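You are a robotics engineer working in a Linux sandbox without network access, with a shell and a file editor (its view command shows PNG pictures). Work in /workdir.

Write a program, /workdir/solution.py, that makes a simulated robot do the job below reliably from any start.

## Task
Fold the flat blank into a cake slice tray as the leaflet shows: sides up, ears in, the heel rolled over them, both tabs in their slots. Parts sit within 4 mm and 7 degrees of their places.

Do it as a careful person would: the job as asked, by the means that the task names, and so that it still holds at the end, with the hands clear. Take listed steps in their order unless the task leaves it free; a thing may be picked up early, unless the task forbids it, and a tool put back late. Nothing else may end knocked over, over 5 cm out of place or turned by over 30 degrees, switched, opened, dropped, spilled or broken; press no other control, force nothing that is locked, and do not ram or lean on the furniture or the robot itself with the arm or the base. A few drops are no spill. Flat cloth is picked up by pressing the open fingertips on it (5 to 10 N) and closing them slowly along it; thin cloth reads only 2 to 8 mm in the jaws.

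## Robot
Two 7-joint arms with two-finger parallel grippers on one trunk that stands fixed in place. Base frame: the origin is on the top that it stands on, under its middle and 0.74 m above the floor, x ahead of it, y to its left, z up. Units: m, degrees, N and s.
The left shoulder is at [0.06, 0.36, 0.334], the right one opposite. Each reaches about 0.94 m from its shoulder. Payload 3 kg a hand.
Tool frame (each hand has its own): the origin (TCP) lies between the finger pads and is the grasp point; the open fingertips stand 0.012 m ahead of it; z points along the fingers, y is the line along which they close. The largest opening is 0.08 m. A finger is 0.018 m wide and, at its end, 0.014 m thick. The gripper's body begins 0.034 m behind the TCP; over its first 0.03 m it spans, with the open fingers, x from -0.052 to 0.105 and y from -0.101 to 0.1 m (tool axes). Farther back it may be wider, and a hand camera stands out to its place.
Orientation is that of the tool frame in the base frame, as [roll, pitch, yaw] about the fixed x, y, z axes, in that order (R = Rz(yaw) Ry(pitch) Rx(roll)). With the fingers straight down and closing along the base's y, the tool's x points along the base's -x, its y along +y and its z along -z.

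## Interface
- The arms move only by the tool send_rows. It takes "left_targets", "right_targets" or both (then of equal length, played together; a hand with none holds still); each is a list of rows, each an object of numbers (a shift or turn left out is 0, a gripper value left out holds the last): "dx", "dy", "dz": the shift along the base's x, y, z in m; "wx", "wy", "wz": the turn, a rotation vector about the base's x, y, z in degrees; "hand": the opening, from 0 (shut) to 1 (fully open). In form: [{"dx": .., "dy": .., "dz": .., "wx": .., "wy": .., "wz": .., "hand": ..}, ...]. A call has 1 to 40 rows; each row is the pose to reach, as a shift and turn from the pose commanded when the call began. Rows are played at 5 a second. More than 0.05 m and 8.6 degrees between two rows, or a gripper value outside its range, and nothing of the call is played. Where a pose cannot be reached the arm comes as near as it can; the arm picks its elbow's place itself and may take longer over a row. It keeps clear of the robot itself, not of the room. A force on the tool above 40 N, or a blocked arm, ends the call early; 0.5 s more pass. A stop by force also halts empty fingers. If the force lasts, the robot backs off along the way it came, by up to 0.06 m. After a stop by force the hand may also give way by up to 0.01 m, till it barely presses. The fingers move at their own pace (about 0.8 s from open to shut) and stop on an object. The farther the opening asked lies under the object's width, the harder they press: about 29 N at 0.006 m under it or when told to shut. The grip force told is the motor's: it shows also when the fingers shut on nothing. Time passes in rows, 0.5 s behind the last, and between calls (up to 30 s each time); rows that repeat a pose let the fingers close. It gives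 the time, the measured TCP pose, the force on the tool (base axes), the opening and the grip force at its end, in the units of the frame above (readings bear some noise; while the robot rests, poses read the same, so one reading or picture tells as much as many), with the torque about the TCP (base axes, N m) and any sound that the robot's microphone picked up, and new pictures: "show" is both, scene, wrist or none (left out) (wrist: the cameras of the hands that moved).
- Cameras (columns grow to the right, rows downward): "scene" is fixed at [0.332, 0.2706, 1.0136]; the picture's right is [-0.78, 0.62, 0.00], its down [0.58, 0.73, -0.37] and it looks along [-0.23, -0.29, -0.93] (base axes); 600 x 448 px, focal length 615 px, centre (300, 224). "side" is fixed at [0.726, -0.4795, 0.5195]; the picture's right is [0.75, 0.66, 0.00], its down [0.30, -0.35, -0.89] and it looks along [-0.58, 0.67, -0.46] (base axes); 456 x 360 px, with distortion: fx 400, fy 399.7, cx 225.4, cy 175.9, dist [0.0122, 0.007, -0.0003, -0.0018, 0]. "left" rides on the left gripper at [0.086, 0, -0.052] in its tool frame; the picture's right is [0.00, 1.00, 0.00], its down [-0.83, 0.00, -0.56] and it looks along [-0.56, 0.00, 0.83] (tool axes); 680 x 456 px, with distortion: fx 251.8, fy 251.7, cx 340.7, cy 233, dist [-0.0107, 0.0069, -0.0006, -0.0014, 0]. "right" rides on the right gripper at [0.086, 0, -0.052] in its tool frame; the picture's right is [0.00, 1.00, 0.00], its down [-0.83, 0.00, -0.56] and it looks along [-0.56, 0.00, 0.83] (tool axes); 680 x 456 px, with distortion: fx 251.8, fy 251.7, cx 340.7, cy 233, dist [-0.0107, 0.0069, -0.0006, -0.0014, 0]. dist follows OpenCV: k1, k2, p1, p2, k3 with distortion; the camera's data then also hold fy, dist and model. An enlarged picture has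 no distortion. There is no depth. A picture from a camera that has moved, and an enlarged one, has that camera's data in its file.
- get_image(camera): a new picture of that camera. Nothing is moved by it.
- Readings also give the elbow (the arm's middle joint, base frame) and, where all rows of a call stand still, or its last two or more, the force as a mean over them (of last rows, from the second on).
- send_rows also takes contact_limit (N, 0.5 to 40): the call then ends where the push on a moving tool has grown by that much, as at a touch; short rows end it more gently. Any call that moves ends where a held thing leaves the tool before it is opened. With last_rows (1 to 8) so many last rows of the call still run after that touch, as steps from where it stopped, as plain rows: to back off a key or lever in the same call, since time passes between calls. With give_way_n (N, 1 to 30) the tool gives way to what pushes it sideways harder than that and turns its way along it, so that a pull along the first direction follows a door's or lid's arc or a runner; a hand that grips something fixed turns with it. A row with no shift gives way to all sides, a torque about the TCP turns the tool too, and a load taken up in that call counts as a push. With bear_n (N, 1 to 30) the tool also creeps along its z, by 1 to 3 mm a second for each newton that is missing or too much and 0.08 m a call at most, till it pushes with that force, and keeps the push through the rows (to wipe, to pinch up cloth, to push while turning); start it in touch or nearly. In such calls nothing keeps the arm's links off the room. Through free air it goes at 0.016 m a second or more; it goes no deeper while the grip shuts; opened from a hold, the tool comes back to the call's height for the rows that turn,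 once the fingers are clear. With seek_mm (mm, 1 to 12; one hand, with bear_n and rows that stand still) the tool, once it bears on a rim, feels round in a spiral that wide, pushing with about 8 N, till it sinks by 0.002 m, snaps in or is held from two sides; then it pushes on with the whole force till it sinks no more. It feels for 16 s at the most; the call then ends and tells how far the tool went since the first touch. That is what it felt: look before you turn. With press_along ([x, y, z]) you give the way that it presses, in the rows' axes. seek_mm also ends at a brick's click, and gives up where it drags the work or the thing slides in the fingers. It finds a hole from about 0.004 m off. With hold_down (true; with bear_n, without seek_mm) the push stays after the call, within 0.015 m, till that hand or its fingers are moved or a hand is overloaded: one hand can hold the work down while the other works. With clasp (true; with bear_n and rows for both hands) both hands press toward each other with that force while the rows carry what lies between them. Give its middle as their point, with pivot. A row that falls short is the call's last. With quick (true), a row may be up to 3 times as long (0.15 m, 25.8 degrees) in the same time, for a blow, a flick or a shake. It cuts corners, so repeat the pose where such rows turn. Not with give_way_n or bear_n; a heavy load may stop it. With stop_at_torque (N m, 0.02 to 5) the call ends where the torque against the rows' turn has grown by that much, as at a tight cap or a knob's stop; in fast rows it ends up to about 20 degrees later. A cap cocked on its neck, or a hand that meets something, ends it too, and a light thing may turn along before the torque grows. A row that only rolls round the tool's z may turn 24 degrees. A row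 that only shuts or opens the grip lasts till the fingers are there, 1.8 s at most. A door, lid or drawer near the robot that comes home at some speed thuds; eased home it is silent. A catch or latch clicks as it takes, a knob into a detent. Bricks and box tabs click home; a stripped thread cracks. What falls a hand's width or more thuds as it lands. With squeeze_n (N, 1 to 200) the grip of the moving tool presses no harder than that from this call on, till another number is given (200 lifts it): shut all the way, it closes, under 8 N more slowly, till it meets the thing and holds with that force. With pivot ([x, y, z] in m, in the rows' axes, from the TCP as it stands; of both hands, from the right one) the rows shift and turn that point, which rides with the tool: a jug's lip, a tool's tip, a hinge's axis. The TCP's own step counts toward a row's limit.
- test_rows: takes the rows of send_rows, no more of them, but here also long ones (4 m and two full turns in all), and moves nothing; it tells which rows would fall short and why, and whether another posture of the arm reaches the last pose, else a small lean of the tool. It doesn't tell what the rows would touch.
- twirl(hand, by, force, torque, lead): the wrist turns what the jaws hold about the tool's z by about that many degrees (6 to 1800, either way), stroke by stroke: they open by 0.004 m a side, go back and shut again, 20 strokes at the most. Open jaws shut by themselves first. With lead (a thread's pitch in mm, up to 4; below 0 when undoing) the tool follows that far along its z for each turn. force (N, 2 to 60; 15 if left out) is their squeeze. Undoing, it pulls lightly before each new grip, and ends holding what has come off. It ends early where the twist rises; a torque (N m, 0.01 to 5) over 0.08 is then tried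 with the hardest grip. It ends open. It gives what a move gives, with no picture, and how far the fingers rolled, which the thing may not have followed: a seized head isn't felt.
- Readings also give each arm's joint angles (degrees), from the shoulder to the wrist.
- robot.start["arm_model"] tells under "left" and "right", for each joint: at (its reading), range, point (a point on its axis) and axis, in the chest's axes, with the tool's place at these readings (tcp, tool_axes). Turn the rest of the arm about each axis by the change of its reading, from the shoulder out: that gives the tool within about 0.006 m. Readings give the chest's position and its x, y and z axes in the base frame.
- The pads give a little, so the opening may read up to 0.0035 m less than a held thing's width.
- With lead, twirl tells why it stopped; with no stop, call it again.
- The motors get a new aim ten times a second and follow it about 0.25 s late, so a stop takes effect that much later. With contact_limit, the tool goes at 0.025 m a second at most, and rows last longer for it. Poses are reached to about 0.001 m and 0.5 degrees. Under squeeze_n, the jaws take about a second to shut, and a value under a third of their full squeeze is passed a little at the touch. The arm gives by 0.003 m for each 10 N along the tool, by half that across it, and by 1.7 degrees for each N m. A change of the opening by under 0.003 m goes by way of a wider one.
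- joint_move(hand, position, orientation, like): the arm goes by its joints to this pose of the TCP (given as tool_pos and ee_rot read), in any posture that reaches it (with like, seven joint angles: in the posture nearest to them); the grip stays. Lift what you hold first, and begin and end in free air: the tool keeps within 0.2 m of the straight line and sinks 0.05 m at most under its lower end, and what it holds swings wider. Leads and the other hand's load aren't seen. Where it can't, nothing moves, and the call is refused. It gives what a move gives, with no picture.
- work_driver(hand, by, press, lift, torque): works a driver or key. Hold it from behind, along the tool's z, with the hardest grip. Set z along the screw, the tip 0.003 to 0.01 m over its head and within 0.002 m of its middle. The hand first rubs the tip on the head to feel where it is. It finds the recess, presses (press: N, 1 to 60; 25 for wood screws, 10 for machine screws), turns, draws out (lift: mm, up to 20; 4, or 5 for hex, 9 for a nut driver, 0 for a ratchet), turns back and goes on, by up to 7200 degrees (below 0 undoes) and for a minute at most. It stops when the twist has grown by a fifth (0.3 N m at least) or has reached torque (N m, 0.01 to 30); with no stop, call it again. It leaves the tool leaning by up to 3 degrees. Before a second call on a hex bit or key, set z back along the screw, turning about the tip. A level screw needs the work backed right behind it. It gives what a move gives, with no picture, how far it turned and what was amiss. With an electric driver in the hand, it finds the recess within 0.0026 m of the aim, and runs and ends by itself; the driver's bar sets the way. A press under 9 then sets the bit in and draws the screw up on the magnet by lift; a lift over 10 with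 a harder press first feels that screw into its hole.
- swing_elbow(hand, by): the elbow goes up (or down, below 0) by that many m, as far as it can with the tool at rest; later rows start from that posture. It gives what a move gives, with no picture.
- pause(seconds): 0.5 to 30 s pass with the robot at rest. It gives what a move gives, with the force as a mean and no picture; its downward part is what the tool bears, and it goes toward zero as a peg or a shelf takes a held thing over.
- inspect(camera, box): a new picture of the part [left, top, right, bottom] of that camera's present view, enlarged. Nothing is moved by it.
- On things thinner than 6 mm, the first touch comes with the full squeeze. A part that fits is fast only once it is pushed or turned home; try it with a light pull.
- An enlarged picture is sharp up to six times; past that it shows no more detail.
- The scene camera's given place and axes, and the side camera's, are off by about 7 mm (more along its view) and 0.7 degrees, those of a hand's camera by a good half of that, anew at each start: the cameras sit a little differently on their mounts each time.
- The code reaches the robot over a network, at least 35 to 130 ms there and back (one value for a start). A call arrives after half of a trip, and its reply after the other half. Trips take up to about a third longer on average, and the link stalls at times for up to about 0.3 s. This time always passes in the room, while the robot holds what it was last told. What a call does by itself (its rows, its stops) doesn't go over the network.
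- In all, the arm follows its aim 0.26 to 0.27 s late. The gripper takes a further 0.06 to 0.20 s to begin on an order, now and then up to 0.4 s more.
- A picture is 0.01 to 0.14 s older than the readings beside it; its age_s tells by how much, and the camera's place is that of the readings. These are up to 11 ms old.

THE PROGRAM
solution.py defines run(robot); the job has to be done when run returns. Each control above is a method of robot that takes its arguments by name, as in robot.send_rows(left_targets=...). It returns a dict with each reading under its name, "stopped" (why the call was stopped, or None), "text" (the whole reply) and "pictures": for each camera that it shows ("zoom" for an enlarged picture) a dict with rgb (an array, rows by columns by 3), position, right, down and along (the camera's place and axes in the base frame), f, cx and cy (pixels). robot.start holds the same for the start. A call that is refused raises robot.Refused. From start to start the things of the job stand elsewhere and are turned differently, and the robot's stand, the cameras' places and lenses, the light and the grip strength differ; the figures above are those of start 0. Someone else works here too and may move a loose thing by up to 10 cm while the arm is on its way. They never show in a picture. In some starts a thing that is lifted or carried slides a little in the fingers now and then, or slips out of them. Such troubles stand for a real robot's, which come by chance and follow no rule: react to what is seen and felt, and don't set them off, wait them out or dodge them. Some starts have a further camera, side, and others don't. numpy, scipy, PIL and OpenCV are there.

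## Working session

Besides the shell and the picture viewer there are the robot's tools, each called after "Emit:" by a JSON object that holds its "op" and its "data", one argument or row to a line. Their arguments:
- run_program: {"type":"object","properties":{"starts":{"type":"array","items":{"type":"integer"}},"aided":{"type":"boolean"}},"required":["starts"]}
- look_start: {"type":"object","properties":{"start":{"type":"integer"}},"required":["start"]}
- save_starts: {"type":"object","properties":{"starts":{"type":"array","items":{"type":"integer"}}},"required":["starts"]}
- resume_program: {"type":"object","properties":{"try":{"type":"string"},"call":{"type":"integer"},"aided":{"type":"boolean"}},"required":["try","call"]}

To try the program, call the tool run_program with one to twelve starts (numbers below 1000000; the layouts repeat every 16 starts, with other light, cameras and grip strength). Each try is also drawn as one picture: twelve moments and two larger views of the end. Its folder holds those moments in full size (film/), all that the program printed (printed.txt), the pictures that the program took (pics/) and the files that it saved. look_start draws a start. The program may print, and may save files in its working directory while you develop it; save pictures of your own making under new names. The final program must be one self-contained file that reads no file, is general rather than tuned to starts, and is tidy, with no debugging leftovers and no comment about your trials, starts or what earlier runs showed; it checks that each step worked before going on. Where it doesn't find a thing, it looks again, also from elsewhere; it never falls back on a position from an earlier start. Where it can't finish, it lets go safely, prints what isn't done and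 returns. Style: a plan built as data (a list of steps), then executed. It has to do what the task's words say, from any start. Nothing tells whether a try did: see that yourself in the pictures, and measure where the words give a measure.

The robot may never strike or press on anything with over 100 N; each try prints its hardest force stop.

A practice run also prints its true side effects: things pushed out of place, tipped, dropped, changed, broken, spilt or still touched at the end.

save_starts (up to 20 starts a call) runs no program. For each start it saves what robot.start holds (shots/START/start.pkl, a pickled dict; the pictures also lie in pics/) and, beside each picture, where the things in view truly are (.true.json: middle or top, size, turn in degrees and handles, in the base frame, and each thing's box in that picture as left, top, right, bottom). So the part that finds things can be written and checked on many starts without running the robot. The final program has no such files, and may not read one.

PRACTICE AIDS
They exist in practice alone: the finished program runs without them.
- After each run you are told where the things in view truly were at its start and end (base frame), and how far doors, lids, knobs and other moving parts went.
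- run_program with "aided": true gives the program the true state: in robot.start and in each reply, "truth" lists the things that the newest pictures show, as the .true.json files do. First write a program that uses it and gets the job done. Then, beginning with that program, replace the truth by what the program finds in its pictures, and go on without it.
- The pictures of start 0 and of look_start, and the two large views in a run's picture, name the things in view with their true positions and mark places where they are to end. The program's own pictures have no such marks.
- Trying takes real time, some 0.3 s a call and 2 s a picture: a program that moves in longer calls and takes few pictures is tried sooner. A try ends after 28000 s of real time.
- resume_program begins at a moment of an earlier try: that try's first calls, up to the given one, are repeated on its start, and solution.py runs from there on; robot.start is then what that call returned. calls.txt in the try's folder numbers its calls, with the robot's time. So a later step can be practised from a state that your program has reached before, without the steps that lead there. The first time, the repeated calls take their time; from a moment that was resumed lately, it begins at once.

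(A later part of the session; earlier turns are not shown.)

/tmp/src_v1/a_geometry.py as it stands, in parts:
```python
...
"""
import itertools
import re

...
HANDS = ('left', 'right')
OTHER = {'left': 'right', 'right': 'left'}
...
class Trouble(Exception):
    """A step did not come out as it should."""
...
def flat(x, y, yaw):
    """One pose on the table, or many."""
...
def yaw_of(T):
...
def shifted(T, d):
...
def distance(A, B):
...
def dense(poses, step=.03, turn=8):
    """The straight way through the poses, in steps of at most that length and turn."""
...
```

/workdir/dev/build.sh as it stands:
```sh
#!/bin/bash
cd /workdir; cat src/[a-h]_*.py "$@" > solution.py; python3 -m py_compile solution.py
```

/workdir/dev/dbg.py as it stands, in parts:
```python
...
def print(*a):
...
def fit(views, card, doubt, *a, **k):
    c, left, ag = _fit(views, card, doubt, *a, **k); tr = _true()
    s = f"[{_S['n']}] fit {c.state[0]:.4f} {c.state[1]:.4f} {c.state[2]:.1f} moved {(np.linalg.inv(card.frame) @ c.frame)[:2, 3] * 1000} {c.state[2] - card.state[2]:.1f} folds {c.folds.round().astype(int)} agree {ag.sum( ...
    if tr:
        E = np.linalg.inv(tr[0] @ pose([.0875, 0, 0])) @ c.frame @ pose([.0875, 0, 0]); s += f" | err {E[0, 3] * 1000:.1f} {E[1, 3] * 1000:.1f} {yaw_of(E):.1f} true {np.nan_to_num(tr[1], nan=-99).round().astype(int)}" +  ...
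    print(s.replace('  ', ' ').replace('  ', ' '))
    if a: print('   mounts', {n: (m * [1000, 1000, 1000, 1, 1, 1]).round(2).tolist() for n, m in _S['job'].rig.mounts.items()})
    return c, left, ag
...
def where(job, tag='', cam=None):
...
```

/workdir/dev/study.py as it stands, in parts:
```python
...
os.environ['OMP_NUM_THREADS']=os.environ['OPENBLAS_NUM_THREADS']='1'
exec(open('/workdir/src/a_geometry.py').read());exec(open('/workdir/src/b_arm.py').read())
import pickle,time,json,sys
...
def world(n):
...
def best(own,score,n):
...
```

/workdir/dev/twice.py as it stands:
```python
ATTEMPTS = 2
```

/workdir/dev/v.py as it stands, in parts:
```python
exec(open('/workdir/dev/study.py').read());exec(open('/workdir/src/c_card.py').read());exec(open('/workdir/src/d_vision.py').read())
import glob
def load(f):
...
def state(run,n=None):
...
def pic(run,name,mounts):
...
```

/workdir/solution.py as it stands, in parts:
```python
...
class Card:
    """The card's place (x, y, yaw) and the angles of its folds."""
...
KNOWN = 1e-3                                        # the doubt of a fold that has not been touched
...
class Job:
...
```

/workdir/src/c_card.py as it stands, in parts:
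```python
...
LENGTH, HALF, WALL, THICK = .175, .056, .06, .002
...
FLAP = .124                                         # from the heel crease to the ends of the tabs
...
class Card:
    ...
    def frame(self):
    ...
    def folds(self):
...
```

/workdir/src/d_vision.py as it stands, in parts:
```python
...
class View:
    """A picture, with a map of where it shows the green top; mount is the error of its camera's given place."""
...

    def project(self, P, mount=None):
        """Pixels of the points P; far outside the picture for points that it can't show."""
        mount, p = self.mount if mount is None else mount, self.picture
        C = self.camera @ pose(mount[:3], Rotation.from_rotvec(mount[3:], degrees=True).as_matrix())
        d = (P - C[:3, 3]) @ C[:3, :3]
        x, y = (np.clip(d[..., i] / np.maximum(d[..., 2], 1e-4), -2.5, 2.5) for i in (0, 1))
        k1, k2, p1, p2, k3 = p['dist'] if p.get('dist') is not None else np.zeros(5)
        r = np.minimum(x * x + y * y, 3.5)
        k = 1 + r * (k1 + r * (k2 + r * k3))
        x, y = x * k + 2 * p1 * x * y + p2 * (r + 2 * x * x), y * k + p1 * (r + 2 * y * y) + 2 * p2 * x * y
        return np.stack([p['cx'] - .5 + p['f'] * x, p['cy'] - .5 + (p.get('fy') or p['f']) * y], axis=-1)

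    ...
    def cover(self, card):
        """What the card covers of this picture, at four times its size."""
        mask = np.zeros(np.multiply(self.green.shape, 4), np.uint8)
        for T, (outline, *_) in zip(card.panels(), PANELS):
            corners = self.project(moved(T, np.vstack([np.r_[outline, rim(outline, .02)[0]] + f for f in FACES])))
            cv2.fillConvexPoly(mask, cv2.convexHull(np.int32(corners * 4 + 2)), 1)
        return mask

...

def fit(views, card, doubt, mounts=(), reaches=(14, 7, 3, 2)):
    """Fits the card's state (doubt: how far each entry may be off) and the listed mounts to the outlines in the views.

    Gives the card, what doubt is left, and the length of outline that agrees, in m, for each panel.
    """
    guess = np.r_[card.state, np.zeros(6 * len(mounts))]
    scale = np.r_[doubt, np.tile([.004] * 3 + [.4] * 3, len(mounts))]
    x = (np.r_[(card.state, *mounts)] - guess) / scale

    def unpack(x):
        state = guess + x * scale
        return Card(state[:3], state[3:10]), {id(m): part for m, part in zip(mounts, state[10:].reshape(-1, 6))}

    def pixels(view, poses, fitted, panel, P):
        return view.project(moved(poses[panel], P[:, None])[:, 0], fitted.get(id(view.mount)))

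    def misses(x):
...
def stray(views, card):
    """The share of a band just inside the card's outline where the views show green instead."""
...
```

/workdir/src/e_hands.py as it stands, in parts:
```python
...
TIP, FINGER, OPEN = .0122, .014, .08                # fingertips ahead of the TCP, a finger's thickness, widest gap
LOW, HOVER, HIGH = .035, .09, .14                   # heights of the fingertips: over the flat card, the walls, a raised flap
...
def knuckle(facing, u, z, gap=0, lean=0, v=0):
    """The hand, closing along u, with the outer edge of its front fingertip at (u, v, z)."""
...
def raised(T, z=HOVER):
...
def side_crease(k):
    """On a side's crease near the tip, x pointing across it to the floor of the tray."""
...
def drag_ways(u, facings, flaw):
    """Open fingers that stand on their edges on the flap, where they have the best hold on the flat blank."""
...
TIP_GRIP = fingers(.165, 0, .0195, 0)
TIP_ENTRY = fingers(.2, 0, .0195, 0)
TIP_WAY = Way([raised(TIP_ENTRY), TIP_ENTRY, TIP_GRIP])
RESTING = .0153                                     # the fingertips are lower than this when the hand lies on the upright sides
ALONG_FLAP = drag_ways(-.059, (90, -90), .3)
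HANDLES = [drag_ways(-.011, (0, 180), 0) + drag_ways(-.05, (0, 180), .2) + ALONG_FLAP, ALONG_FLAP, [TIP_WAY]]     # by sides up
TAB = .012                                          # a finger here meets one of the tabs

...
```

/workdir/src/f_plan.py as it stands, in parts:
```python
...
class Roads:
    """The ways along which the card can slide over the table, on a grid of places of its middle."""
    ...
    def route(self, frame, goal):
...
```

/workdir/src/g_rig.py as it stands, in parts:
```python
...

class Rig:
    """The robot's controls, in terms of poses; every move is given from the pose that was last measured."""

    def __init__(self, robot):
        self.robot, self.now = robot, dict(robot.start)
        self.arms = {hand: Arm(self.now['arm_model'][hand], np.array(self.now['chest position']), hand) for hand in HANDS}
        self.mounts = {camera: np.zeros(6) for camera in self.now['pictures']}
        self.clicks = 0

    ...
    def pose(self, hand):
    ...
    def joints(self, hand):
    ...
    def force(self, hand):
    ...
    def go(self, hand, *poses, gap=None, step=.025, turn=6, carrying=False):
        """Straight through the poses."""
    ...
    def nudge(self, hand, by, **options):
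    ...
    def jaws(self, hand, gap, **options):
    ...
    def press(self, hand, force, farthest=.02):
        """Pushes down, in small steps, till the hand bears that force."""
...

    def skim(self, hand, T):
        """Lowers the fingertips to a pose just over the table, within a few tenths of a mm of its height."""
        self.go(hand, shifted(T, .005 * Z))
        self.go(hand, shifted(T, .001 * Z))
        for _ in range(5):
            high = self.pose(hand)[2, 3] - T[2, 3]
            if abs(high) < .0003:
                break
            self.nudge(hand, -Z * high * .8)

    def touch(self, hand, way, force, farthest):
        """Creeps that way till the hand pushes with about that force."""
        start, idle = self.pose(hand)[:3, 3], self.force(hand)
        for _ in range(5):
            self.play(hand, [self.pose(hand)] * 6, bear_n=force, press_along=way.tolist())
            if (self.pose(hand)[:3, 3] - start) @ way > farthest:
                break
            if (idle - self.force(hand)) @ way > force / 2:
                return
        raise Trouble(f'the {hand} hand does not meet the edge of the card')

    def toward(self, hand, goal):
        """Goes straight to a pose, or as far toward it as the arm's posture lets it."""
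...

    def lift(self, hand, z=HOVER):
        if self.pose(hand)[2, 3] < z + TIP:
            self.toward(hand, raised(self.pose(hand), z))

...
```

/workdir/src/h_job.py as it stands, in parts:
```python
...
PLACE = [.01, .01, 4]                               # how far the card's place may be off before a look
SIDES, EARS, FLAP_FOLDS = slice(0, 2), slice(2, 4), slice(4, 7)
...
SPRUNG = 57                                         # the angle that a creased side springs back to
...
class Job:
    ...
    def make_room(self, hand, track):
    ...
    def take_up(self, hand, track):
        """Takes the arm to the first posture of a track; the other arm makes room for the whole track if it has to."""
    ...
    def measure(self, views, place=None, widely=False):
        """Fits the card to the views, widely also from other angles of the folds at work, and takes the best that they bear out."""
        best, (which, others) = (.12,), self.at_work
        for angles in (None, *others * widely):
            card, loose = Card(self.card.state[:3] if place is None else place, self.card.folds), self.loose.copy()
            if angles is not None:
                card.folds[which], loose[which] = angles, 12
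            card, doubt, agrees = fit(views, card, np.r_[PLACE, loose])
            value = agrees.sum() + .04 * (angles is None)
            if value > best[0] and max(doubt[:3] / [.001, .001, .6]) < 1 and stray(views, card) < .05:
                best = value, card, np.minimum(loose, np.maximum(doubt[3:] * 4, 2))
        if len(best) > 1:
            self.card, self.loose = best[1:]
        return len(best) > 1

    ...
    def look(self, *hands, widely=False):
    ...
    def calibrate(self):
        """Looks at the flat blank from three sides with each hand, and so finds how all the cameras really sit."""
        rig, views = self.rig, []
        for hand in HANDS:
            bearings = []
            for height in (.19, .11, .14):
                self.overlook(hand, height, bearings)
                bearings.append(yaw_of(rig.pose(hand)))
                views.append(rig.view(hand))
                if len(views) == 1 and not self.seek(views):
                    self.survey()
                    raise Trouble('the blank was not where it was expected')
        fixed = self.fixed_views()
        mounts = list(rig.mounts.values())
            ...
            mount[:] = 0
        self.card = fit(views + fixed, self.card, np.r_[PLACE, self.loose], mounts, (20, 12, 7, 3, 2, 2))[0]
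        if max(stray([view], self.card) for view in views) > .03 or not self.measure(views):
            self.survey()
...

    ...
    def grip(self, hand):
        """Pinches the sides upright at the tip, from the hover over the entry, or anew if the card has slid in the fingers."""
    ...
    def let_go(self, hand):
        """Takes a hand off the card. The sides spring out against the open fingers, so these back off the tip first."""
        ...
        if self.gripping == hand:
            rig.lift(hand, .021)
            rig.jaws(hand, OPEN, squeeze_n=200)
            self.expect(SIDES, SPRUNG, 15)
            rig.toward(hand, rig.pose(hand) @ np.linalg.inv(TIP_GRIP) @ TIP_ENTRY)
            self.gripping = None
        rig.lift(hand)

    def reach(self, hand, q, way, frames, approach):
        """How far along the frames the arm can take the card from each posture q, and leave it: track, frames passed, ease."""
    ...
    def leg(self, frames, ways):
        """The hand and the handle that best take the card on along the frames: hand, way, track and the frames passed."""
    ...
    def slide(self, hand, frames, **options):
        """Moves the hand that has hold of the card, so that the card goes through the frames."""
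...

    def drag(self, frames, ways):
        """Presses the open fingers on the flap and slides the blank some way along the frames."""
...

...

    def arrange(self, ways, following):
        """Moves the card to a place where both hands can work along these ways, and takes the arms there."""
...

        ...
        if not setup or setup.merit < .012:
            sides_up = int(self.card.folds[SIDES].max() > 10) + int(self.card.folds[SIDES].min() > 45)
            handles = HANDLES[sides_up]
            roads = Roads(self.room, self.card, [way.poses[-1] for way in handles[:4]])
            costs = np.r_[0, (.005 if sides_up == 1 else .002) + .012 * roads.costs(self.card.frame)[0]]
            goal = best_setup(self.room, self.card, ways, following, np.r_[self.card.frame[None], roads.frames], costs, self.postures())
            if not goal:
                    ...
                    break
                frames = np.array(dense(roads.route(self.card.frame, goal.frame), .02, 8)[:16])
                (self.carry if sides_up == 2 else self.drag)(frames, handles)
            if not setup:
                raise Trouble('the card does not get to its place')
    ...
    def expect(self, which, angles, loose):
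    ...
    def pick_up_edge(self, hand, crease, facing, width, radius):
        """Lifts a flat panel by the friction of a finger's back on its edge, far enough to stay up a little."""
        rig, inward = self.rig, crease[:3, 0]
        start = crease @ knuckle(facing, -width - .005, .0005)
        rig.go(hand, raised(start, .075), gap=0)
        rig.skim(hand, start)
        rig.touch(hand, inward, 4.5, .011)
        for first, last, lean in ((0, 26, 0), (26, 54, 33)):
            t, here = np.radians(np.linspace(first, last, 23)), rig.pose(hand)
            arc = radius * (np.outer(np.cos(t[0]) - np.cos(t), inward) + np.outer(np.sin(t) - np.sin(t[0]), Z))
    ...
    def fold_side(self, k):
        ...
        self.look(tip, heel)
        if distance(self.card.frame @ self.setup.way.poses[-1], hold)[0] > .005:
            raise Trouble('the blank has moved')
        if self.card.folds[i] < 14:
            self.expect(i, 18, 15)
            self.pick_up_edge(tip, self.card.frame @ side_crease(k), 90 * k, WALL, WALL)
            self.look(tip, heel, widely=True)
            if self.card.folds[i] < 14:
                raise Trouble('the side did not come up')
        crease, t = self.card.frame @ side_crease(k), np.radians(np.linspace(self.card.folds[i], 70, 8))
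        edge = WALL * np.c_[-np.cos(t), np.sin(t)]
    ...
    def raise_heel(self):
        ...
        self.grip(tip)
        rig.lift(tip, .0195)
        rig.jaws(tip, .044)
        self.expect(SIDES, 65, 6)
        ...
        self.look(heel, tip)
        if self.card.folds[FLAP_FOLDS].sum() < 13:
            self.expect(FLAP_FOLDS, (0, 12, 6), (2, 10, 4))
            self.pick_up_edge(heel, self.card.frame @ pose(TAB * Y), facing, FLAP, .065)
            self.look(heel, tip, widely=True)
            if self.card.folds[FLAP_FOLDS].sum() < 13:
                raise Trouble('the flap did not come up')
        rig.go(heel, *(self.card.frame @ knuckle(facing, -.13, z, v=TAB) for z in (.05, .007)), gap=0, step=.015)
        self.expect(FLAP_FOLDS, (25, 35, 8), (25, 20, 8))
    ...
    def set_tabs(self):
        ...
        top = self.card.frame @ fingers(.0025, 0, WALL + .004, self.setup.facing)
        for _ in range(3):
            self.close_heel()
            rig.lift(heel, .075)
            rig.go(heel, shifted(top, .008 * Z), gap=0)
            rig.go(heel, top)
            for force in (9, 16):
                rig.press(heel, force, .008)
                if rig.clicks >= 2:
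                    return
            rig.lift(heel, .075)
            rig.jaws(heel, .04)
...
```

```bash
cd /workdir; python3 - <<'E'
import re
def sub(f,a,b,n=1):
    s=open(f).read(); assert s.count(a)>=1,(f,a); open(f,'w').write(s.replace(a,b) if n==0 else s.replace(a,b,n))
f='src/d_vision.py'
sub(f,"""        x, y = (np.clip(d[..., i] / np.maximum(d[..., 2], 1e-4), -2.5, 2.5) for i in (0, 1))
        k1, k2, p1, p2, k3 = p['dist'] if p.get('dist') is not None else np.zeros(5)
        r = np.minimum(x * x + y * y, 3.5)
        k = 1 + r * (k1 + r * (k2 + r * k3))
        x, y = x * k + 2 * p1 * x * y + p2 * (r + 2 * x * x), y * k + p1 * (r + 2 * y * y) + 2 * p2 * x * y
""","""        x, y = (d[..., i] / np.maximum(d[..., 2], 1e-4) for i in (0, 1))
        k1, k2, p1, p2, k3 = p['dist'] if p.get('dist') is not None else np.zeros(5)
        r, a, b = np.minimum(x * x + y * y, 3.5), np.clip(x, -2, 2), np.clip(y, -2, 2)
        k = 1 + r * (k1 + r * (k2 + r * k3))
        x, y = x * k + 2 * p1 * a * b + p2 * (r + 2 * a * a), y * k + p1 * (r + 2 * b * b) + 2 * p2 * a * b
""")
sub(f,"""            cv2.fillConvexPoly(mask, cv2.convexHull(np.int32(corners * 4 + 2)), 1)
""","""            corners = corners[np.abs(corners).max(axis=1) < 6000]
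            if len(corners):
                cv2.fillConvexPoly(mask, cv2.convexHull(np.int32(corners * 4 + 2)), 1)
""")
sub(f,"""    def project(self, P, mount=None):""","""    def adrift(self):
        \"\"\"The same view with a mount of its own, which a fit may change.\"\"\"
        view = copy.copy(self)
        view.mount = self.mount.copy()
        return view

    def project(self, P, mount=None):""")
sub(f,"""def fit(views, card, doubt, mounts=(), reaches=(14, 7, 3, 2)):
    \"\"\"Fits the card's state (doubt: how far each entry may be off) and the listed mounts to the outlines in the views.

    Gives""","""def fit(views, card, doubt, mounts, play, reaches=(14, 7, 3, 2)):
    \"\"\"Fits the card's state and the listed mounts to the outlines in the views; doubt and play: how far they may be off.

    Gives""")
sub(f,"""    guess = np.r_[card.state, np.zeros(6 * len(mounts))]
    scale = np.r_[doubt, np.tile([.004] * 3 + [.4] * 3, len(mounts))]
    x = (np.r_[(card.state, *mounts)] - guess) / scale
""","""    guess, scale = np.r_[(card.state, *mounts)], np.r_[doubt, np.tile(np.repeat(play, 3), len(mounts))]
    x = np.zeros(len(guess))
""")
sub('src/a_geometry.py',"import itertools\n","import copy\nimport itertools\n")
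f='src/h_job.py'
sub(f,"""        \"\"\"Fits the card to the views, widely also from other angles of the folds at work, and takes the best that they bear out.\"\"\"
""","""        \"\"\"Fits the card to the views, widely also from other angles of the folds at work, and takes the best that they bear out.

        The arms disagree by a few mm, so the first view alone is taken as it is: it is that of the hand that works next.
        \"\"\"
""")
sub(f,"""            card, doubt, agrees = fit(views, card, np.r_[PLACE, loose])
            value = agrees.sum() + .04 * (angles is None)
            if value > best[0] and max(doubt[:3] / [.001, .001, .6]) < 1 and stray(views, card) < .05:
""","""            seen = views[:1] + [view.adrift() for view in views[1:]]
            card, doubt, agrees = fit(seen, card, np.r_[PLACE, loose], [view.mount for view in seen[1:]], (.001, .15))
            value = agrees.sum() + .04 * (angles is None)
            if value > best[0] and max(doubt[:3] / [.0015, .0015, .6]) < 1 and stray(seen, card) < .05:
""")
sub(f,"""        self.card = fit(views + fixed, self.card, np.r_[PLACE, self.loose], mounts, (20, 12, 7, 3, 2, 2))[0]
        if max(stray([view], self.card) for view in views) > .03 or not self.measure(views):""","""        self.card = fit(views + fixed, self.card, np.r_[PLACE, self.loose], mounts, (.004, .4), (20, 12, 7, 3, 2, 2))[0]
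        if max(stray([view], self.card) for view in views) > .03:""")
sub(f,"""            rig.lift(hand, .021)
            rig.jaws(hand, OPEN, squeeze_n=200)
            self.expect(SIDES, SPRUNG, 15)
            rig.toward(hand, rig.pose(hand) @ np.linalg.inv(TIP_GRIP) @ TIP_ENTRY)
""","""            rig.unload(hand)
            rig.jaws(hand, OPEN, squeeze_n=200)
            self.expect(SIDES, SPRUNG, 15)
            rig.lift(hand, .0195)
            rig.toward(hand, rig.pose(hand) @ np.linalg.inv(TIP_GRIP) @ TIP_ENTRY)
""")
s=open(f).read()
a=s.index("    def drag(self, frames, ways):"); b=s.index("    def arrange(self")
s=s[:a]+'''    def drag(self, hand, way, frames):
        """Presses the open fingers on the flap and slides the card through the frames."""
        rig = self.rig
        rig.go(hand, *(self.card.frame @ shifted(way.poses[-1], z * Z) for z in (.03, .002)), gap=OPEN)
        rig.press(hand, 9)
        self.slide(hand, frames, step=.004, turn=2)
        rig.lift(hand)
        self.look(hand)

    def carry(self, hand, frames):
        """Slides the tray through the frames by its tip; if it slides in the fingers, they let go and look."""
        self.rig.unload(hand)
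        gap = self.rig.gap(hand)
        self.slide(hand, frames, step=.012, turn=3, carrying=True)
        if abs(self.rig.gap(hand) - gap) > .002:
            self.let_go(hand)
            self.look(hand)

    def move_on(self, frames, handles):
        """Takes the card some way along the frames, by the hand that holds it or else by the best of the handles."""
        rig, hand = self.rig, self.gripping
        for track, passed, _ in self.reach(hand, rig.joints(hand)[None], TIP_WAY, frames, []) if hand else ():
            self.make_room(hand, track)
            return self.carry(hand, passed)
        hand, way, track, frames = self.leg(frames, handles)
        self.let_go(OTHER[hand])
        if self.gripping or np.abs(track[0] - rig.joints(hand)).max() > .3:
            self.take_up(hand, track)
            self.look(hand)
        if distance(self.card.frame, frames[0])[0] > .01:
            return
        if way is TIP_WAY:
            self.grip(hand)
            self.carry(hand, frames)
        else:
            self.make_room(hand, track)
            self.drag(hand, way, frames)

    def handles(self):
        """The ways in which a hand can take hold of the card, folded as it is."""
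        sides, flap = self.card.folds[SIDES], self.card.folds[FLAP_FOLDS]
        return [TIP_WAY] * int(sides.min() > 45) + ON_FLAP * int(flap.sum() < 13) + ON_CREASE * int(sides.max() < 10)

'''+s[b:]
open(f,'w').write(s)
sub(f,"""            sides_up = int(self.card.folds[SIDES].max() > 10) + int(self.card.folds[SIDES].min() > 45)
            handles = HANDLES[sides_up]
            roads = Roads(self.room, self.card, [way.poses[-1] for way in handles[:4]])
            costs = np.r_[0, (.005 if sides_up == 1 else .002) + .012 * roads.costs(self.card.frame)[0]]
""","""            handles = self.handles()
            roads = Roads(self.room, self.card, [way.poses[-1] for way in handles])
            costs = np.r_[0, .003 + .012 * roads.costs(self.card.frame)[0]]
""")
sub(f,"""                frames = np.array(dense(roads.route(self.card.frame, goal.frame), .02, 8)[:16])
                (self.carry if sides_up == 2 else self.drag)(frames, handles)
""","""                self.move_on(np.array(dense(roads.route(self.card.frame, goal.frame), .02, 8)[:16]), handles)
""")
sub(f,"""        \"\"\"Lifts a flat panel by the friction of a finger's back on its edge, far enough to stay up a little.\"\"\"
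        rig, inward = self.rig, crease[:3, 0]
        start = crease @ knuckle(facing, -width - .005, .0005)
        rig.go(hand, raised(start, .075), gap=0)
        rig.skim(hand, start)
        rig.touch(hand, inward, 4.5, .011)
""","""        \"\"\"Lifts a flat panel by the friction of a finger's back on its edge, far enough to stay up a little.\"\"\"
        rig, inward = self.rig, crease[:3, 0]
        start = crease @ knuckle(facing, -width - .006, .003)
        rig.go(hand, raised(start, .075), gap=0)
        rig.go(hand, raised(start, .012), start)
        rig.touch(hand, -Z, 2, .008)
        rig.touch(hand, inward, 4.5, .012)
""")
sub(f,"""        if distance(self.card.frame @ self.setup.way.poses[-1], hold)[0] > .005:
            raise Trouble('the blank has moved')
        if self.card.folds[i] < 14:
            self.expect(i, 18, 15)
            self.pick_up_edge(tip, self.card.frame @ side_crease(k), 90 * k, WALL, WALL)
            self.look(tip, heel, widely=True)
            if self.card.folds[i] < 14:
                raise Trouble('the side did not come up')
""","""        for _ in range(3):
            if distance(self.card.frame @ self.setup.way.poses[-1], hold)[0] > .008:
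                raise Trouble('the blank has moved')
            if self.card.folds[i] < 14:
                self.expect(i, 18, 15)
                self.pick_up_edge(tip, self.card.frame @ side_crease(k), 90 * k, WALL, WALL)
                self.look(tip, heel, widely=True)
        if self.card.folds[i] < 14:
            raise Trouble('the side did not come up')
""")
sub(f,"""        rig.lift(tip, .0195)
        rig.jaws(tip, .044)""","""        rig.unload(tip)
        rig.jaws(tip, .044)""")
sub(f,"""        if self.card.folds[FLAP_FOLDS].sum() < 13:
            self.expect(FLAP_FOLDS, (0, 12, 6), (2, 10, 4))
            self.pick_up_edge(heel, self.card.frame @ pose(TAB * Y), facing, FLAP, .065)
            self.look(heel, tip, widely=True)
            if self.card.folds[FLAP_FOLDS].sum() < 13:
                raise Trouble('the flap did not come up')
""","""        for _ in range(3):
            if self.card.folds[FLAP_FOLDS].sum() < 13:
                self.expect(FLAP_FOLDS, (0, 12, 6), (2, 10, 4))
                self.pick_up_edge(heel, self.card.frame @ pose(TAB * Y), facing, FLAP, .065)
                self.look(heel, tip, widely=True)
        if self.card.folds[FLAP_FOLDS].sum() < 13:
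            raise Trouble('the flap did not come up')
""")
f='src/e_hands.py'
sub(f,"""ALONG_FLAP = drag_ways(-.059, (90, -90), .3)
HANDLES = [drag_ways(-.011, (0, 180), 0) + drag_ways(-.05, (0, 180), .2) + ALONG_FLAP, ALONG_FLAP, [TIP_WAY]]     # by sides up
""","""ON_CREASE = drag_ways(-.011, (0, 180), 0)
ON_FLAP = drag_ways(-.051, (0, 180), .2) + drag_ways(-.059, (90, -90), .3)
""")
f='src/g_rig.py'
s=open(f).read()
a=s.index("    def skim(self"); b=s.index("    def touch(self")
s=s[:a]+'''    def unload(self, hand):
        """Takes back what the arm has given while it pressed down, so that the hand stays where it is without a load."""
        if self.force(hand)[2] > 3:
            self.nudge(hand, Z * (self.force(hand)[2] / STIFFNESS + .0005))

'''+s[b:]
s=s.replace("""    def lift(self, hand, z=HOVER):
""","""    def lift(self, hand, z=HOVER):
        self.unload(hand)
""").replace("""class Rig:""","""STIFFNESS = 3300                                    # N for each m that an arm gives along its tool


class Rig:""").replace("does not meet the edge of the card","meets nothing where it should")
open(f,'w').write(s)
E
sed -i "s/if a: print('   mounts'/if len(a) > 2: print('   mounts'/" dev/dbg.py
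grep -n "touch" -A10 src/g_rig.py | head -30; grep -n "bear" runs/05[0-4]*/printed.txt | head
```

```text
90:    def touch(self, hand, way, force, farthest):
91-        """Creeps that way till the hand pushes with about that force."""
92-        start, idle = self.pose(hand)[:3, 3], self.force(hand)
93-        for _ in range(5):
94-            self.play(hand, [self.pose(hand)] * 6, bear_n=force, press_along=way.tolist())
95-            if (self.pose(hand)[:3, 3] - start) @ way > farthest:
96-                break
97-            if (idle - self.force(hand)) @ way > force / 2:
98-                return
99-        raise Trouble(f'the {hand} hand meets nothing where it should')
100-
runs/050_start7/printed.txt:58:  [150] send l n6 bear p -140.0 11.3 0.9 F -4.0 0.3 -0.4 g 0.1
runs/050_start7/printed.txt:59:  [151] send l n22 bear p -134.2 11.7 29.9 F -3.7 -0.5 0.7 g 0.1
runs/050_start7/printed.txt:60:  [152] send l n22 bear p -111.8 11.3 53.1 F -2.9 -0.5 1.9 g 0.1
```

```bash
cd /workdir; dev/build.sh dev/dbg.py dev/twice.py; python3 -m pyflakes solution.py 2>/dev/null | head; cat > /tmp/t2.py <<'E'
exec(open('/workdir/dev/v.py').read())
for f in 'e_hands f_plan g_rig h_job'.split(): exec(open(f'/workdir/src/{f}.py').read())
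st=state('058_start3');J=Job.__new__(Job);J.card=Card([.329,.046,99.5],[57,57,90,90,0,0,0]);J.loose=np.array([15,15,10,10,KNOWN,KNOWN,KNOWN]);J.at_work=slice(0,0),()
fs=sorted(glob.glob('/workdir/runs/058_start3/pics/*.png'));print([os.path.basename(f) for f in fs][-14:])
names=[os.path.basename(f)[:-4] for f in fs]
for i in range(len(names)-14,len(names)-1):
    for order in (1,-1):
        J.card=Card([.325,.046,99.5],[57,57,90,90,0,0,0]);J.loose=np.array([15,15,10,10,KNOWN,KNOWN,KNOWN])
        vs=[pic('058_start3',n,st['mounts']) for n in names[i:i+2]][::order];t=time.time();print(names[i:i+2][::order],J.measure(vs),J.card.state,round(time.time()-t,1))
A,r,B=world(3);c=Card([0,0,0],[57,57,0,0,0,0,0]);t=time.time();Roads(r,c,[w.poses[-1] for w in [TIP_WAY]+ON_FLAP]);print(time.time()-t)
E
python3 /tmp/t2.py
```

```text
['156_left.png', '162_right.png', '163_left.png', '174_right.png', '175_left.png', '176_scene.png', '177_side.png', '178_left.png', '179_right.png', '183_scene.png', '184_side.png', '188_left.png', '194_right.png', '195_left.png']
['156_left', '162_right'] False [ 0.325  0.046 99.5   57.    57.    90.    90.     0.     0.     0.   ] 0.2
['162_right', '156_left'] False [ 0.325  0.046 99.5   57.    57.    90.    90.     0.     0.     0.   ] 0.2
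['162_right', '163_left'] False [ 0.325  0.046 99.5   57.    57.    90.    90.     0.     0.     0.   ] 0.3
['163_left', '162_right'] False [ 0.325  0.046 99.5   57.    57.    90.    90.     0.     0.     0.   ] 0.2
['163_left', '174_right'] False [ 0.325  0.046 99.5   57.    57.    90.    90.     0.     0.     0.   ] 0.2
['174_right', '163_left'] False [ 0.325  0.046 99.5   57.    57.    90.    90.     0.     0.     0.   ] 0.2
['174_right', '175_left'] True [ 0.326  0.048 99.101 58.148 59.189 90.518 90.121  0.     0.     0.   ] 0.2
['175_left', '174_right'] True [ 0.323  0.047 99.166 57.999 59.378 85.491 91.852  0.     0.     0.   ] 0.2
['175_left', '176_scene'] True [ 0.322  0.046 99.205 58.73  58.496 84.688 91.479  0.     0.     0.   ] 0.2
['176_scene', '175_left'] True [ 0.322  0.045 99.255 58.638 58.427 87.732 89.994  0.     0.     0.   ] 0.3
['176_scene', '177_side'] False [ 0.325  0.046 99.5   57.    57.    90.    90.     0.     0.     0.   ] 0.2
['177_side', '176_scene'] False [ 0.325  0.046 99.5   57.    57.    90.    90.     0.     0.     0.   ] 0.2
['177_side', '178_left'] True [ 0.323  0.047 99.27  58.247 58.861 89.959 90.064  0.     0.     0.   ] 0.2
['178_left', '177_side'] True [ 0.323  0.046 99.241 58.093 58.552 86.568 91.759  0.     0.     0.   ] 0.2
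['178_left', '179_right'] True [ 0.323  0.046 99.213 58.157 59.009 85.634 91.862  0.     0.     0.   ] 0.3
['179_right', '178_left'] True [ 0.326  0.048 99.12  58.389 58.991 91.367 90.471  0.     0.     0.   ] 0.3
['179_right', '183_scene'] True [ 0.326  0.047 98.984 58.559 61.238 91.37  89.965  0.     0.     0.   ] 0.3
['183_scene', '179_right'] True [ 0.324  0.046 99.155 58.84  62.029 91.299 89.945  0.     0.     0.   ] 0.3
['183_scene', '184_side'] True [ 0.323  0.046 99.571 58.735 61.187 89.966 89.981  0.     0.     0.   ] 0.2
['184_side', '183_scene'] False [ 0.325  0.046 99.5   57.    57.    90.    90.     0.     0.     0.   ] 0.2
['184_side', '188_left'] True [ 0.324  0.046 99.316 58.405 57.452 90.847 85.173  0.     0.     0.   ] 0.2
['188_left', '184_side'] True [ 0.323  0.046 99.286 58.543 57.946 91.111 84.993  0.     0.     0.   ] 0.2
['188_left', '194_right'] True [ 0.323  0.046 99.256 58.707 57.829 91.929 84.253  0.     0.     0.   ] 0.2
['194_right', '188_left'] True [ 0.326  0.047 99.114 58.513 58.23  91.353 84.312  0.     0.     0.   ] 0.3
['194_right', '195_left'] True [ 0.326  0.047 99.117 58.287 59.261 90.197 89.762  0.     0.     0.   ] 0.3
['195_left', '194_right'] True [ 0.323  0.046 99.215 58.228 58.999 87.32  91.303  0.     0.     0.   ] 0.2
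10.52400016784668
```

```bash
cd /workdir; cat > dev/errs.py <<'E'
exec(open('/workdir/dev/v.py').read())
run=sys.argv[1];d=glob.glob(f'/workdir/runs/{run}*')[0];st=state(run)
calls=[int(l.split()[0]) for l in open(d+'/calls.txt') if 'get_image' in l]
fs=[f for f in sorted(glob.glob(d+'/pics/*.png')) if '/000_' not in f]
tr={};q={}
for l in open(d+'/log.txt'):
    m=re.match(r'\[(\d+)\] fit (\S+) (\S+) (\S+) .*err (\S+) (\S+) (\S+) true \[(.*)\]',l)
    if m and int(m[1]) not in tr:
        x,y,a,eu,ev,ea=map(float,m.groups()[1:7]);M=pose([.0875,0,0]);B=flat(x,y,a)@M@np.linalg.inv(flat(eu/1000,ev/1000,ea))@np.linalg.inv(M);tr[int(m[1])]=(B,np.array(m[8].split(),float))
    m=re.match(r'  \[(\d+)\] join (\w) .* q (\[.*\]) dq',l)
    if m:q[int(m[1]),m[2]]=m[3]
for n,f in zip(calls,fs):
    cam=f.split('_')[-1][:-4];k=min([k for k in tr if k>=n],default=None)
    if cam not in HANDS or k is None:continue
    B,fo=tr[k];c=Card([B[0,3],B[1,3],yaw_of(B)],fo);v=View(load(f),st['mounts'][cam])
    c2,left,ag=fit([v],c,np.r_[.01,.01,4,np.where(fo>3,2,.01)],[],(0,0))
    M=pose([.03,0,0]);e=(c2.frame@M-B@M)[:2,3]*1000
    print(n,cam,'err xy',e.round(1),f'{c2.state[2]-c.state[2]:.1f} agree {ag.sum():.2f} stray {stray([v],c2):.2f} cam z {v.camera[2,3]:.2f} bearing {np.degrees(np.arctan2(v.camera[1,0],v.camera[0,0])):.0f}',[q[k] for k in q if k[1]==cam[0] and k[0]<n][-1:])
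E
python3 dev/errs.py 058_start3;python3 dev/errs.py 058_start0
```

```text
5 left err xy [ 0.7 -0.2] 0.1 agree 1.02 stray 0.00 cam z 0.25 bearing 60 ['[59, -8, 11, 149, 2, 38, 39]']
7 left err xy [0.3 0.2] -0.0 agree 1.18 stray 0.00 cam z 0.17 bearing -30 ['[56, 5, 9, 150, -2, 25, -54]']
9 left err xy [ 0.6 -0.3] 0.1 agree 1.11 stray 0.00 cam z 0.20 bearing -120 ['[49, 6, 17, 143, -3, 32, -142]']
14 right err xy [1.1 0.1] -0.1 agree 1.33 stray 0.00 cam z 0.25 bearing -60 ['[32, -20, 29, 160, 16, 39, -162]']
18 right err xy [1.7 0.3] -0.2 agree 0.76 stray 0.00 cam z 0.17 bearing 60 ['[28, -2, 36, 159, 2, 23, 92]']
21 right err xy [0.8 0.6] -0.1 agree 0.82 stray 0.00 cam z 0.20 bearing -150 ['[34, -9, 30, 159, 9, 29, -65]']
27 left err xy [ 0.3 -0.3] -0.0 agree 0.60 stray 0.00 cam z 0.14 bearing 68 ['[47, 20, 16, 138, 2, 31, 39]']
35 left err xy [-0.2 -1.2] -0.6 agree 0.63 stray 0.00 cam z 0.17 bearing 40 ['[47, 20, 16, 138, 2, 31, 39]']
42 right err xy [ 0.5 -0.1] -0.6 agree 0.50 stray 0.00 cam z 0.10 bearing -51 ['[47, 20, -30, 150, -141, -16, -59]']
43 left err xy [-0.1 -1.7] -0.5 agree 1.08 stray 0.00 cam z 0.15 bearing 22 ['[60, 19, 23, 134, -16, 29, 28]']
50 left err xy [ 0.  -1.8] -0.5 agree 0.82 stray 0.00 cam z 0.15 bearing 22 ['[60, 19, 23, 134, -16, 29, 28]']
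51 right err xy [ 0.5 -0.2] -0.6 agree 0.37 stray 0.00 cam z 0.07 bearing -51 ['[47, 20, -30, 150, -141, -16, -59]']
61 left err xy [ 0.3 -0.8] 0.2 agree 0.65 stray 0.00 cam z 0.12 bearing 22 ['[60, 19, 23, 134, -16, 29, 28]']
62 right err xy [0.5 1.2] -0.0 agree 0.29 stray 0.00 cam z 0.07 bearing -51 ['[47, 20, -30, 150, -141, -16, -59]']
68 right err xy [0.6 1.1] -0.0 agree 0.40 stray 0.00 cam z 0.10 bearing -51 ['[47, 20, -30, 150, -141, -16, -59]']
69 left err xy [ 0.  -0.6] 0.2 agree 0.80 stray 0.00 cam z 0.15 bearing 21 ['[60, 19, 23, 134, -16, 29, 28]']
75 right err xy [1.3 1.1] -0.2 agree 0.50 stray 0.00 cam z 0.10 bearing -51 ['[43, 16, -30, 157, -139, -11, -66]']
76 left err xy [-1.1 -1.5] 0.1 agree 0.91 stray 0.00 cam z 0.15 bearing 57 ['[41, 10, 24, 148, -11, 23, 42]']
83 left err xy [-1.2 -1.4] 0.2 agree 0.80 stray 0.00 cam z 0.15 bearing 57 ['[41, 10, 24, 148, -11, 23, 42]']
84 right err xy [1.  1.3] -0.1 agree 0.27 stray 0.00 cam z 0.07 bearing -51 ['[43, 16, -30, 157, -139, -11, -66]']
96 left err xy [-1.7 -1.6] -0.6 agree 0.47 stray 0.00 cam z 0.11 bearing 58 ['[41, 10, 24, 148, -11, 23, 42]']
97 right err xy [1.4 0.4] -0.8 agree 0.25 stray 0.00 cam z 0.07 bearing -50 ['[43, 16, -30, 157, -139, -11, -66]']
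103 right err xy [1.  0.7] -0.7 agree 0.48 stray 0.00 cam z 0.10 bearing -50 ['[43, 16, -30, 157, -139, -11, -66]']
104 left err xy [-2.  -0.8] -0.5 agree 0.80 stray 0.00 cam z 0.15 bearing 57 ['[41, 10, 24, 148, -11, 23, 42]']
107 left err xy [-1.1 -1.5] -0.6 agree 0.59 stray 0.00 cam z 0.15 bearing 40 ['[49, 12, 26, 145, -14, 24, 37]']
115 right err xy [ 1.4 -0.2] -0.6 agree 0.50 stray 0.00 cam z 0.15 bearing 100 ['[92, 4, -42, 159, 8, 19, 33]']
116 left err xy [-1.3 -1.6] -0.4 agree 0.12 stray 0.00 cam z 0.08 bearing 10 ['[49, 12, 26, 145, -14, 24, 37]']
123 right err xy [1.2 0.4] -0.4 agree 0.48 stray 0.00 cam z 0.15 bearing 100 ['[92, 4, -42, 159, 8, 19, 33]']
124 left err xy [-2.1 -0.7] -0.6 agree 0.10 stray 0.00 cam z 0.08 bearing 10 ['[49, 12, 26, 145, -14, 24, 37]']
129 right err xy [1.5 0.3] -0.3 agree 0.39 stray 0.00 cam z 0.15 bearing 99 ['[92, 4, -42, 159, 8, 19, 33]']
130 left err xy [-1.7 -0.8] -0.4 agree 0.09 stray 0.00 cam z 0.08 bearing 10 ['[49, 12, 26, 145, -14, 24, 37]']
131 right err xy [1.4 0.4] -0.2 agree 0.41 stray 0.00 cam z 0.15 bearing 99 ['[92, 4, -42, 159, 8, 19, 33]']
132 left err xy [-1.7 -1. ] -0.4 agree 0.08 stray 0.00 cam z 0.08 bearing 10 ['[49, 12, 26, 145, -14, 24, 37]']
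137 right err xy [1.4 0.2] -0.1 agree 0.44 stray 0.00 cam z 0.15 bearing 101 ['[92, 4, -42, 159, 8, 19, 33]']
138 left err xy [-1.8 -1.2] -0.2 agree 0.08 stray 0.00 cam z 0.08 bearing 10 ['[49, 12, 26, 145, -14, 24, 37]']
148 right err xy [2.9 1. ] -0.1 agree 0.69 stray 0.00 cam z 0.20 bearing 100 ['[108, -1, -58, 150, -1, 30, 41]']
149 left err xy [-0.2 -0.8] 0.2 agree 0.58 stray 0.00 cam z 0.15 bearing 10 ['[76, 13, -59, 152, -151, -24, 91]']
152 left err xy [-0.3 -1.1] 0.2 agree 0.58 stray 0.00 cam z 0.15 bearing 10 ['[76, 13, -59, 152, -151, -24, 91]']
153 right err xy [3. 1.] -0.1 agree 0.68 stray 0.00 cam z 0.20 bearing 100 ['[108, -1, -58, 150, -1, 30, 41]']
162 left err xy [ 0.4 -0.7] 0.2 agree 0.87 stray 0.00 cam z 0.25 bearing 120 ['[86, -15, -33, 155, -13, 39, 94]']
167 right err xy [2.7 0.8] -0.1 agree 0.68 stray 0.00 cam z 0.20 bearing 99 ['[16, -1, 34, 151, 1, 30, 40]']
168 left err xy [-0.2 -1.4] 0.2 agree 0.59 stray 0.00 cam z 0.15 bearing 9 ['[76, 13, -57, 152, -151, -24, 92]']
7 left err xy [-0.1 -0.5] 1.0 agree 1.40 stray 0.00 cam z 0.25 bearing -150 ['[60, -18, 7, 160, 3, 39, -176]']
9 left err xy [-0.2 -1.1] 0.9 agree 1.00 stray 0.00 cam z 0.17 bearing -60 ['[45, -2, 15, 160, 1, 23, -92]']
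12 left err xy [-0.7 -0.3] 0.9 agree 1.32 stray 0.00 cam z 0.20 bearing 120 ['[57, -7, 11, 159, 3, 28, 96]']
16 right err xy [-0.6 -0.7] 0.9 agree 1.39 stray 0.00 cam z 0.25 bearing 90 ['[44, -7, 36, 146, 6, 39, 75]']
18 right err xy [-0.6 -0.5] 0.9 agree 1.00 stray 0.00 cam z 0.17 bearing 180 ['[41, 4, 32, 152, -5, 25, -12]']
20 right err xy [-0.6 -0.4] 0.9 agree 1.26 stray 0.00 cam z 0.20 bearing -90 ['[33, 5, 38, 145, -6, 32, -103]']
24 right err xy [0.7 0.2] 0.9 agree 0.59 stray 0.00 cam z 0.11 bearing -152 ['[53, 21, 24, 144, -9, 10, -35]']
28 left err xy [ 3.9 -2.8] 0.7 agree 0.46 stray 0.00 cam z 0.52 bearing 90 ['[0, -40, 0, 135, 0, 85, 0]']
29 right err xy [0.7 0.2] 0.9 agree 0.60 stray 0.00 cam z 0.14 bearing -152 ['[53, 21, 24, 144, -9, 10, -35]']
36 left err xy [-0.7 -0.3] 1.0 agree 1.44 stray 0.00 cam z 0.25 bearing -150 ['[27, -24, 42, 159, 24, 41, -191]']
41 right err xy [-0.4 -0.4] 0.7 agree 0.60 stray 0.00 cam z 0.14 bearing -152 ['[62, 21, 17, 135, -22, 35, -21]']
48 right err xy [-0.6 -0.3] 0.4 agree 0.58 stray 0.00 cam z 0.17 bearing -160 ['[62, 21, 17, 135, -22, 35, -21]']
58 left err xy [0.8 0.7] 0.6 agree 0.54 stray 0.00 cam z 0.10 bearing -70 ['[74, 17, -34, 156, -135, -13, 18]']
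59 right err xy [-2.8 -2.6] 0.6 agree 1.13 stray 0.00 cam z 0.15 bearing -177 ['[24, 17, 25, 139, -16, 27, -30]']
65 right err xy [-2.7 -2.2] 0.6 agree 0.86 stray 0.00 cam z 0.15 bearing -178 ['[24, 17, 25, 139, -16, 27, -30]']
66 left err xy [0.4 1.3] 0.5 agree 0.28 stray 0.00 cam z 0.07 bearing -71 ['[74, 17, -34, 156, -135, -13, 18]']
77 right err xy [-2.8 -1.7] 1.1 agree 0.73 stray 0.00 cam z 0.11 bearing -178 ['[24, 17, 25, 139, -16, 27, -30]']
78 left err xy [0.9 1.8] 1.1 agree 0.28 stray 0.00 cam z 0.07 bearing -71 ['[74, 17, -34, 156, -135, -13, 18]']
84 left err xy [0.8 1.2] 0.2 agree 0.51 stray 0.00 cam z 0.10 bearing -71 ['[74, 17, -34, 156, -135, -13, 18]']
85 right err xy [-2.7 -1.7] 0.3 agree 0.86 stray 0.00 cam z 0.15 bearing -178 ['[24, 17, 25, 139, -16, 27, -30]']
90 left err xy [0.6 0.8] 0.3 agree 0.50 stray 0.00 cam z 0.10 bearing -71 ['[67, 19, -34, 154, -136, -15, 11]']
91 right err xy [-2.4  0.7] 0.4 agree 0.92 stray 0.00 cam z 0.15 bearing -143 ['[-30, 20, 84, 160, -49, 26, -27]']
98 right err xy [-2.1  0.5] 0.4 agree 0.72 stray 0.00 cam z 0.15 bearing -143 ['[-30, 20, 84, 160, -49, 26, -27]']
99 left err xy [0.6 0.9] 0.5 agree 0.47 stray 0.00 cam z 0.07 bearing -70 ['[67, 19, -34, 154, -136, -15, 11]']
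108 right err xy [-2.   0.6] 0.6 agree 0.42 stray 0.00 cam z 0.11 bearing -143 ['[-30, 20, 84, 160, -49, 26, -27]']
109 left err xy [1.  1.4] 0.7 agree 0.50 stray 0.00 cam z 0.07 bearing -70 ['[67, 19, -34, 154, -136, -15, 11]']
114 left err xy [1.7 0.8] 0.6 agree 0.72 stray 0.00 cam z 0.15 bearing -70 ['[67, 19, -34, 154, -136, -15, 11]']
115 right err xy [-1.9  0.4] 0.6 agree 0.87 stray 0.00 cam z 0.15 bearing -143 ['[-30, 20, 84, 160, -49, 26, -27]']
119 left err xy [1.6 1.3] 0.6 agree 0.56 stray 0.00 cam z 0.10 bearing -70 ['[69, 19, -35, 154, -135, -15, 11]']
120 right err xy [-1.8  1.2] 0.6 agree 0.82 stray 0.00 cam z 0.15 bearing -142 ['[-29, 20, 84, 160, -49, 26, -29]']
127 right err xy [-1.8  1. ] 0.5 agree 0.66 stray 0.00 cam z 0.16 bearing -142 ['[-29, 20, 84, 160, -49, 26, -29]']
128 left err xy [1.1 1.7] 0.7 agree 0.50 stray 0.00 cam z 0.07 bearing -70 ['[69, 19, -35, 154, -135, -15, 11]']
```

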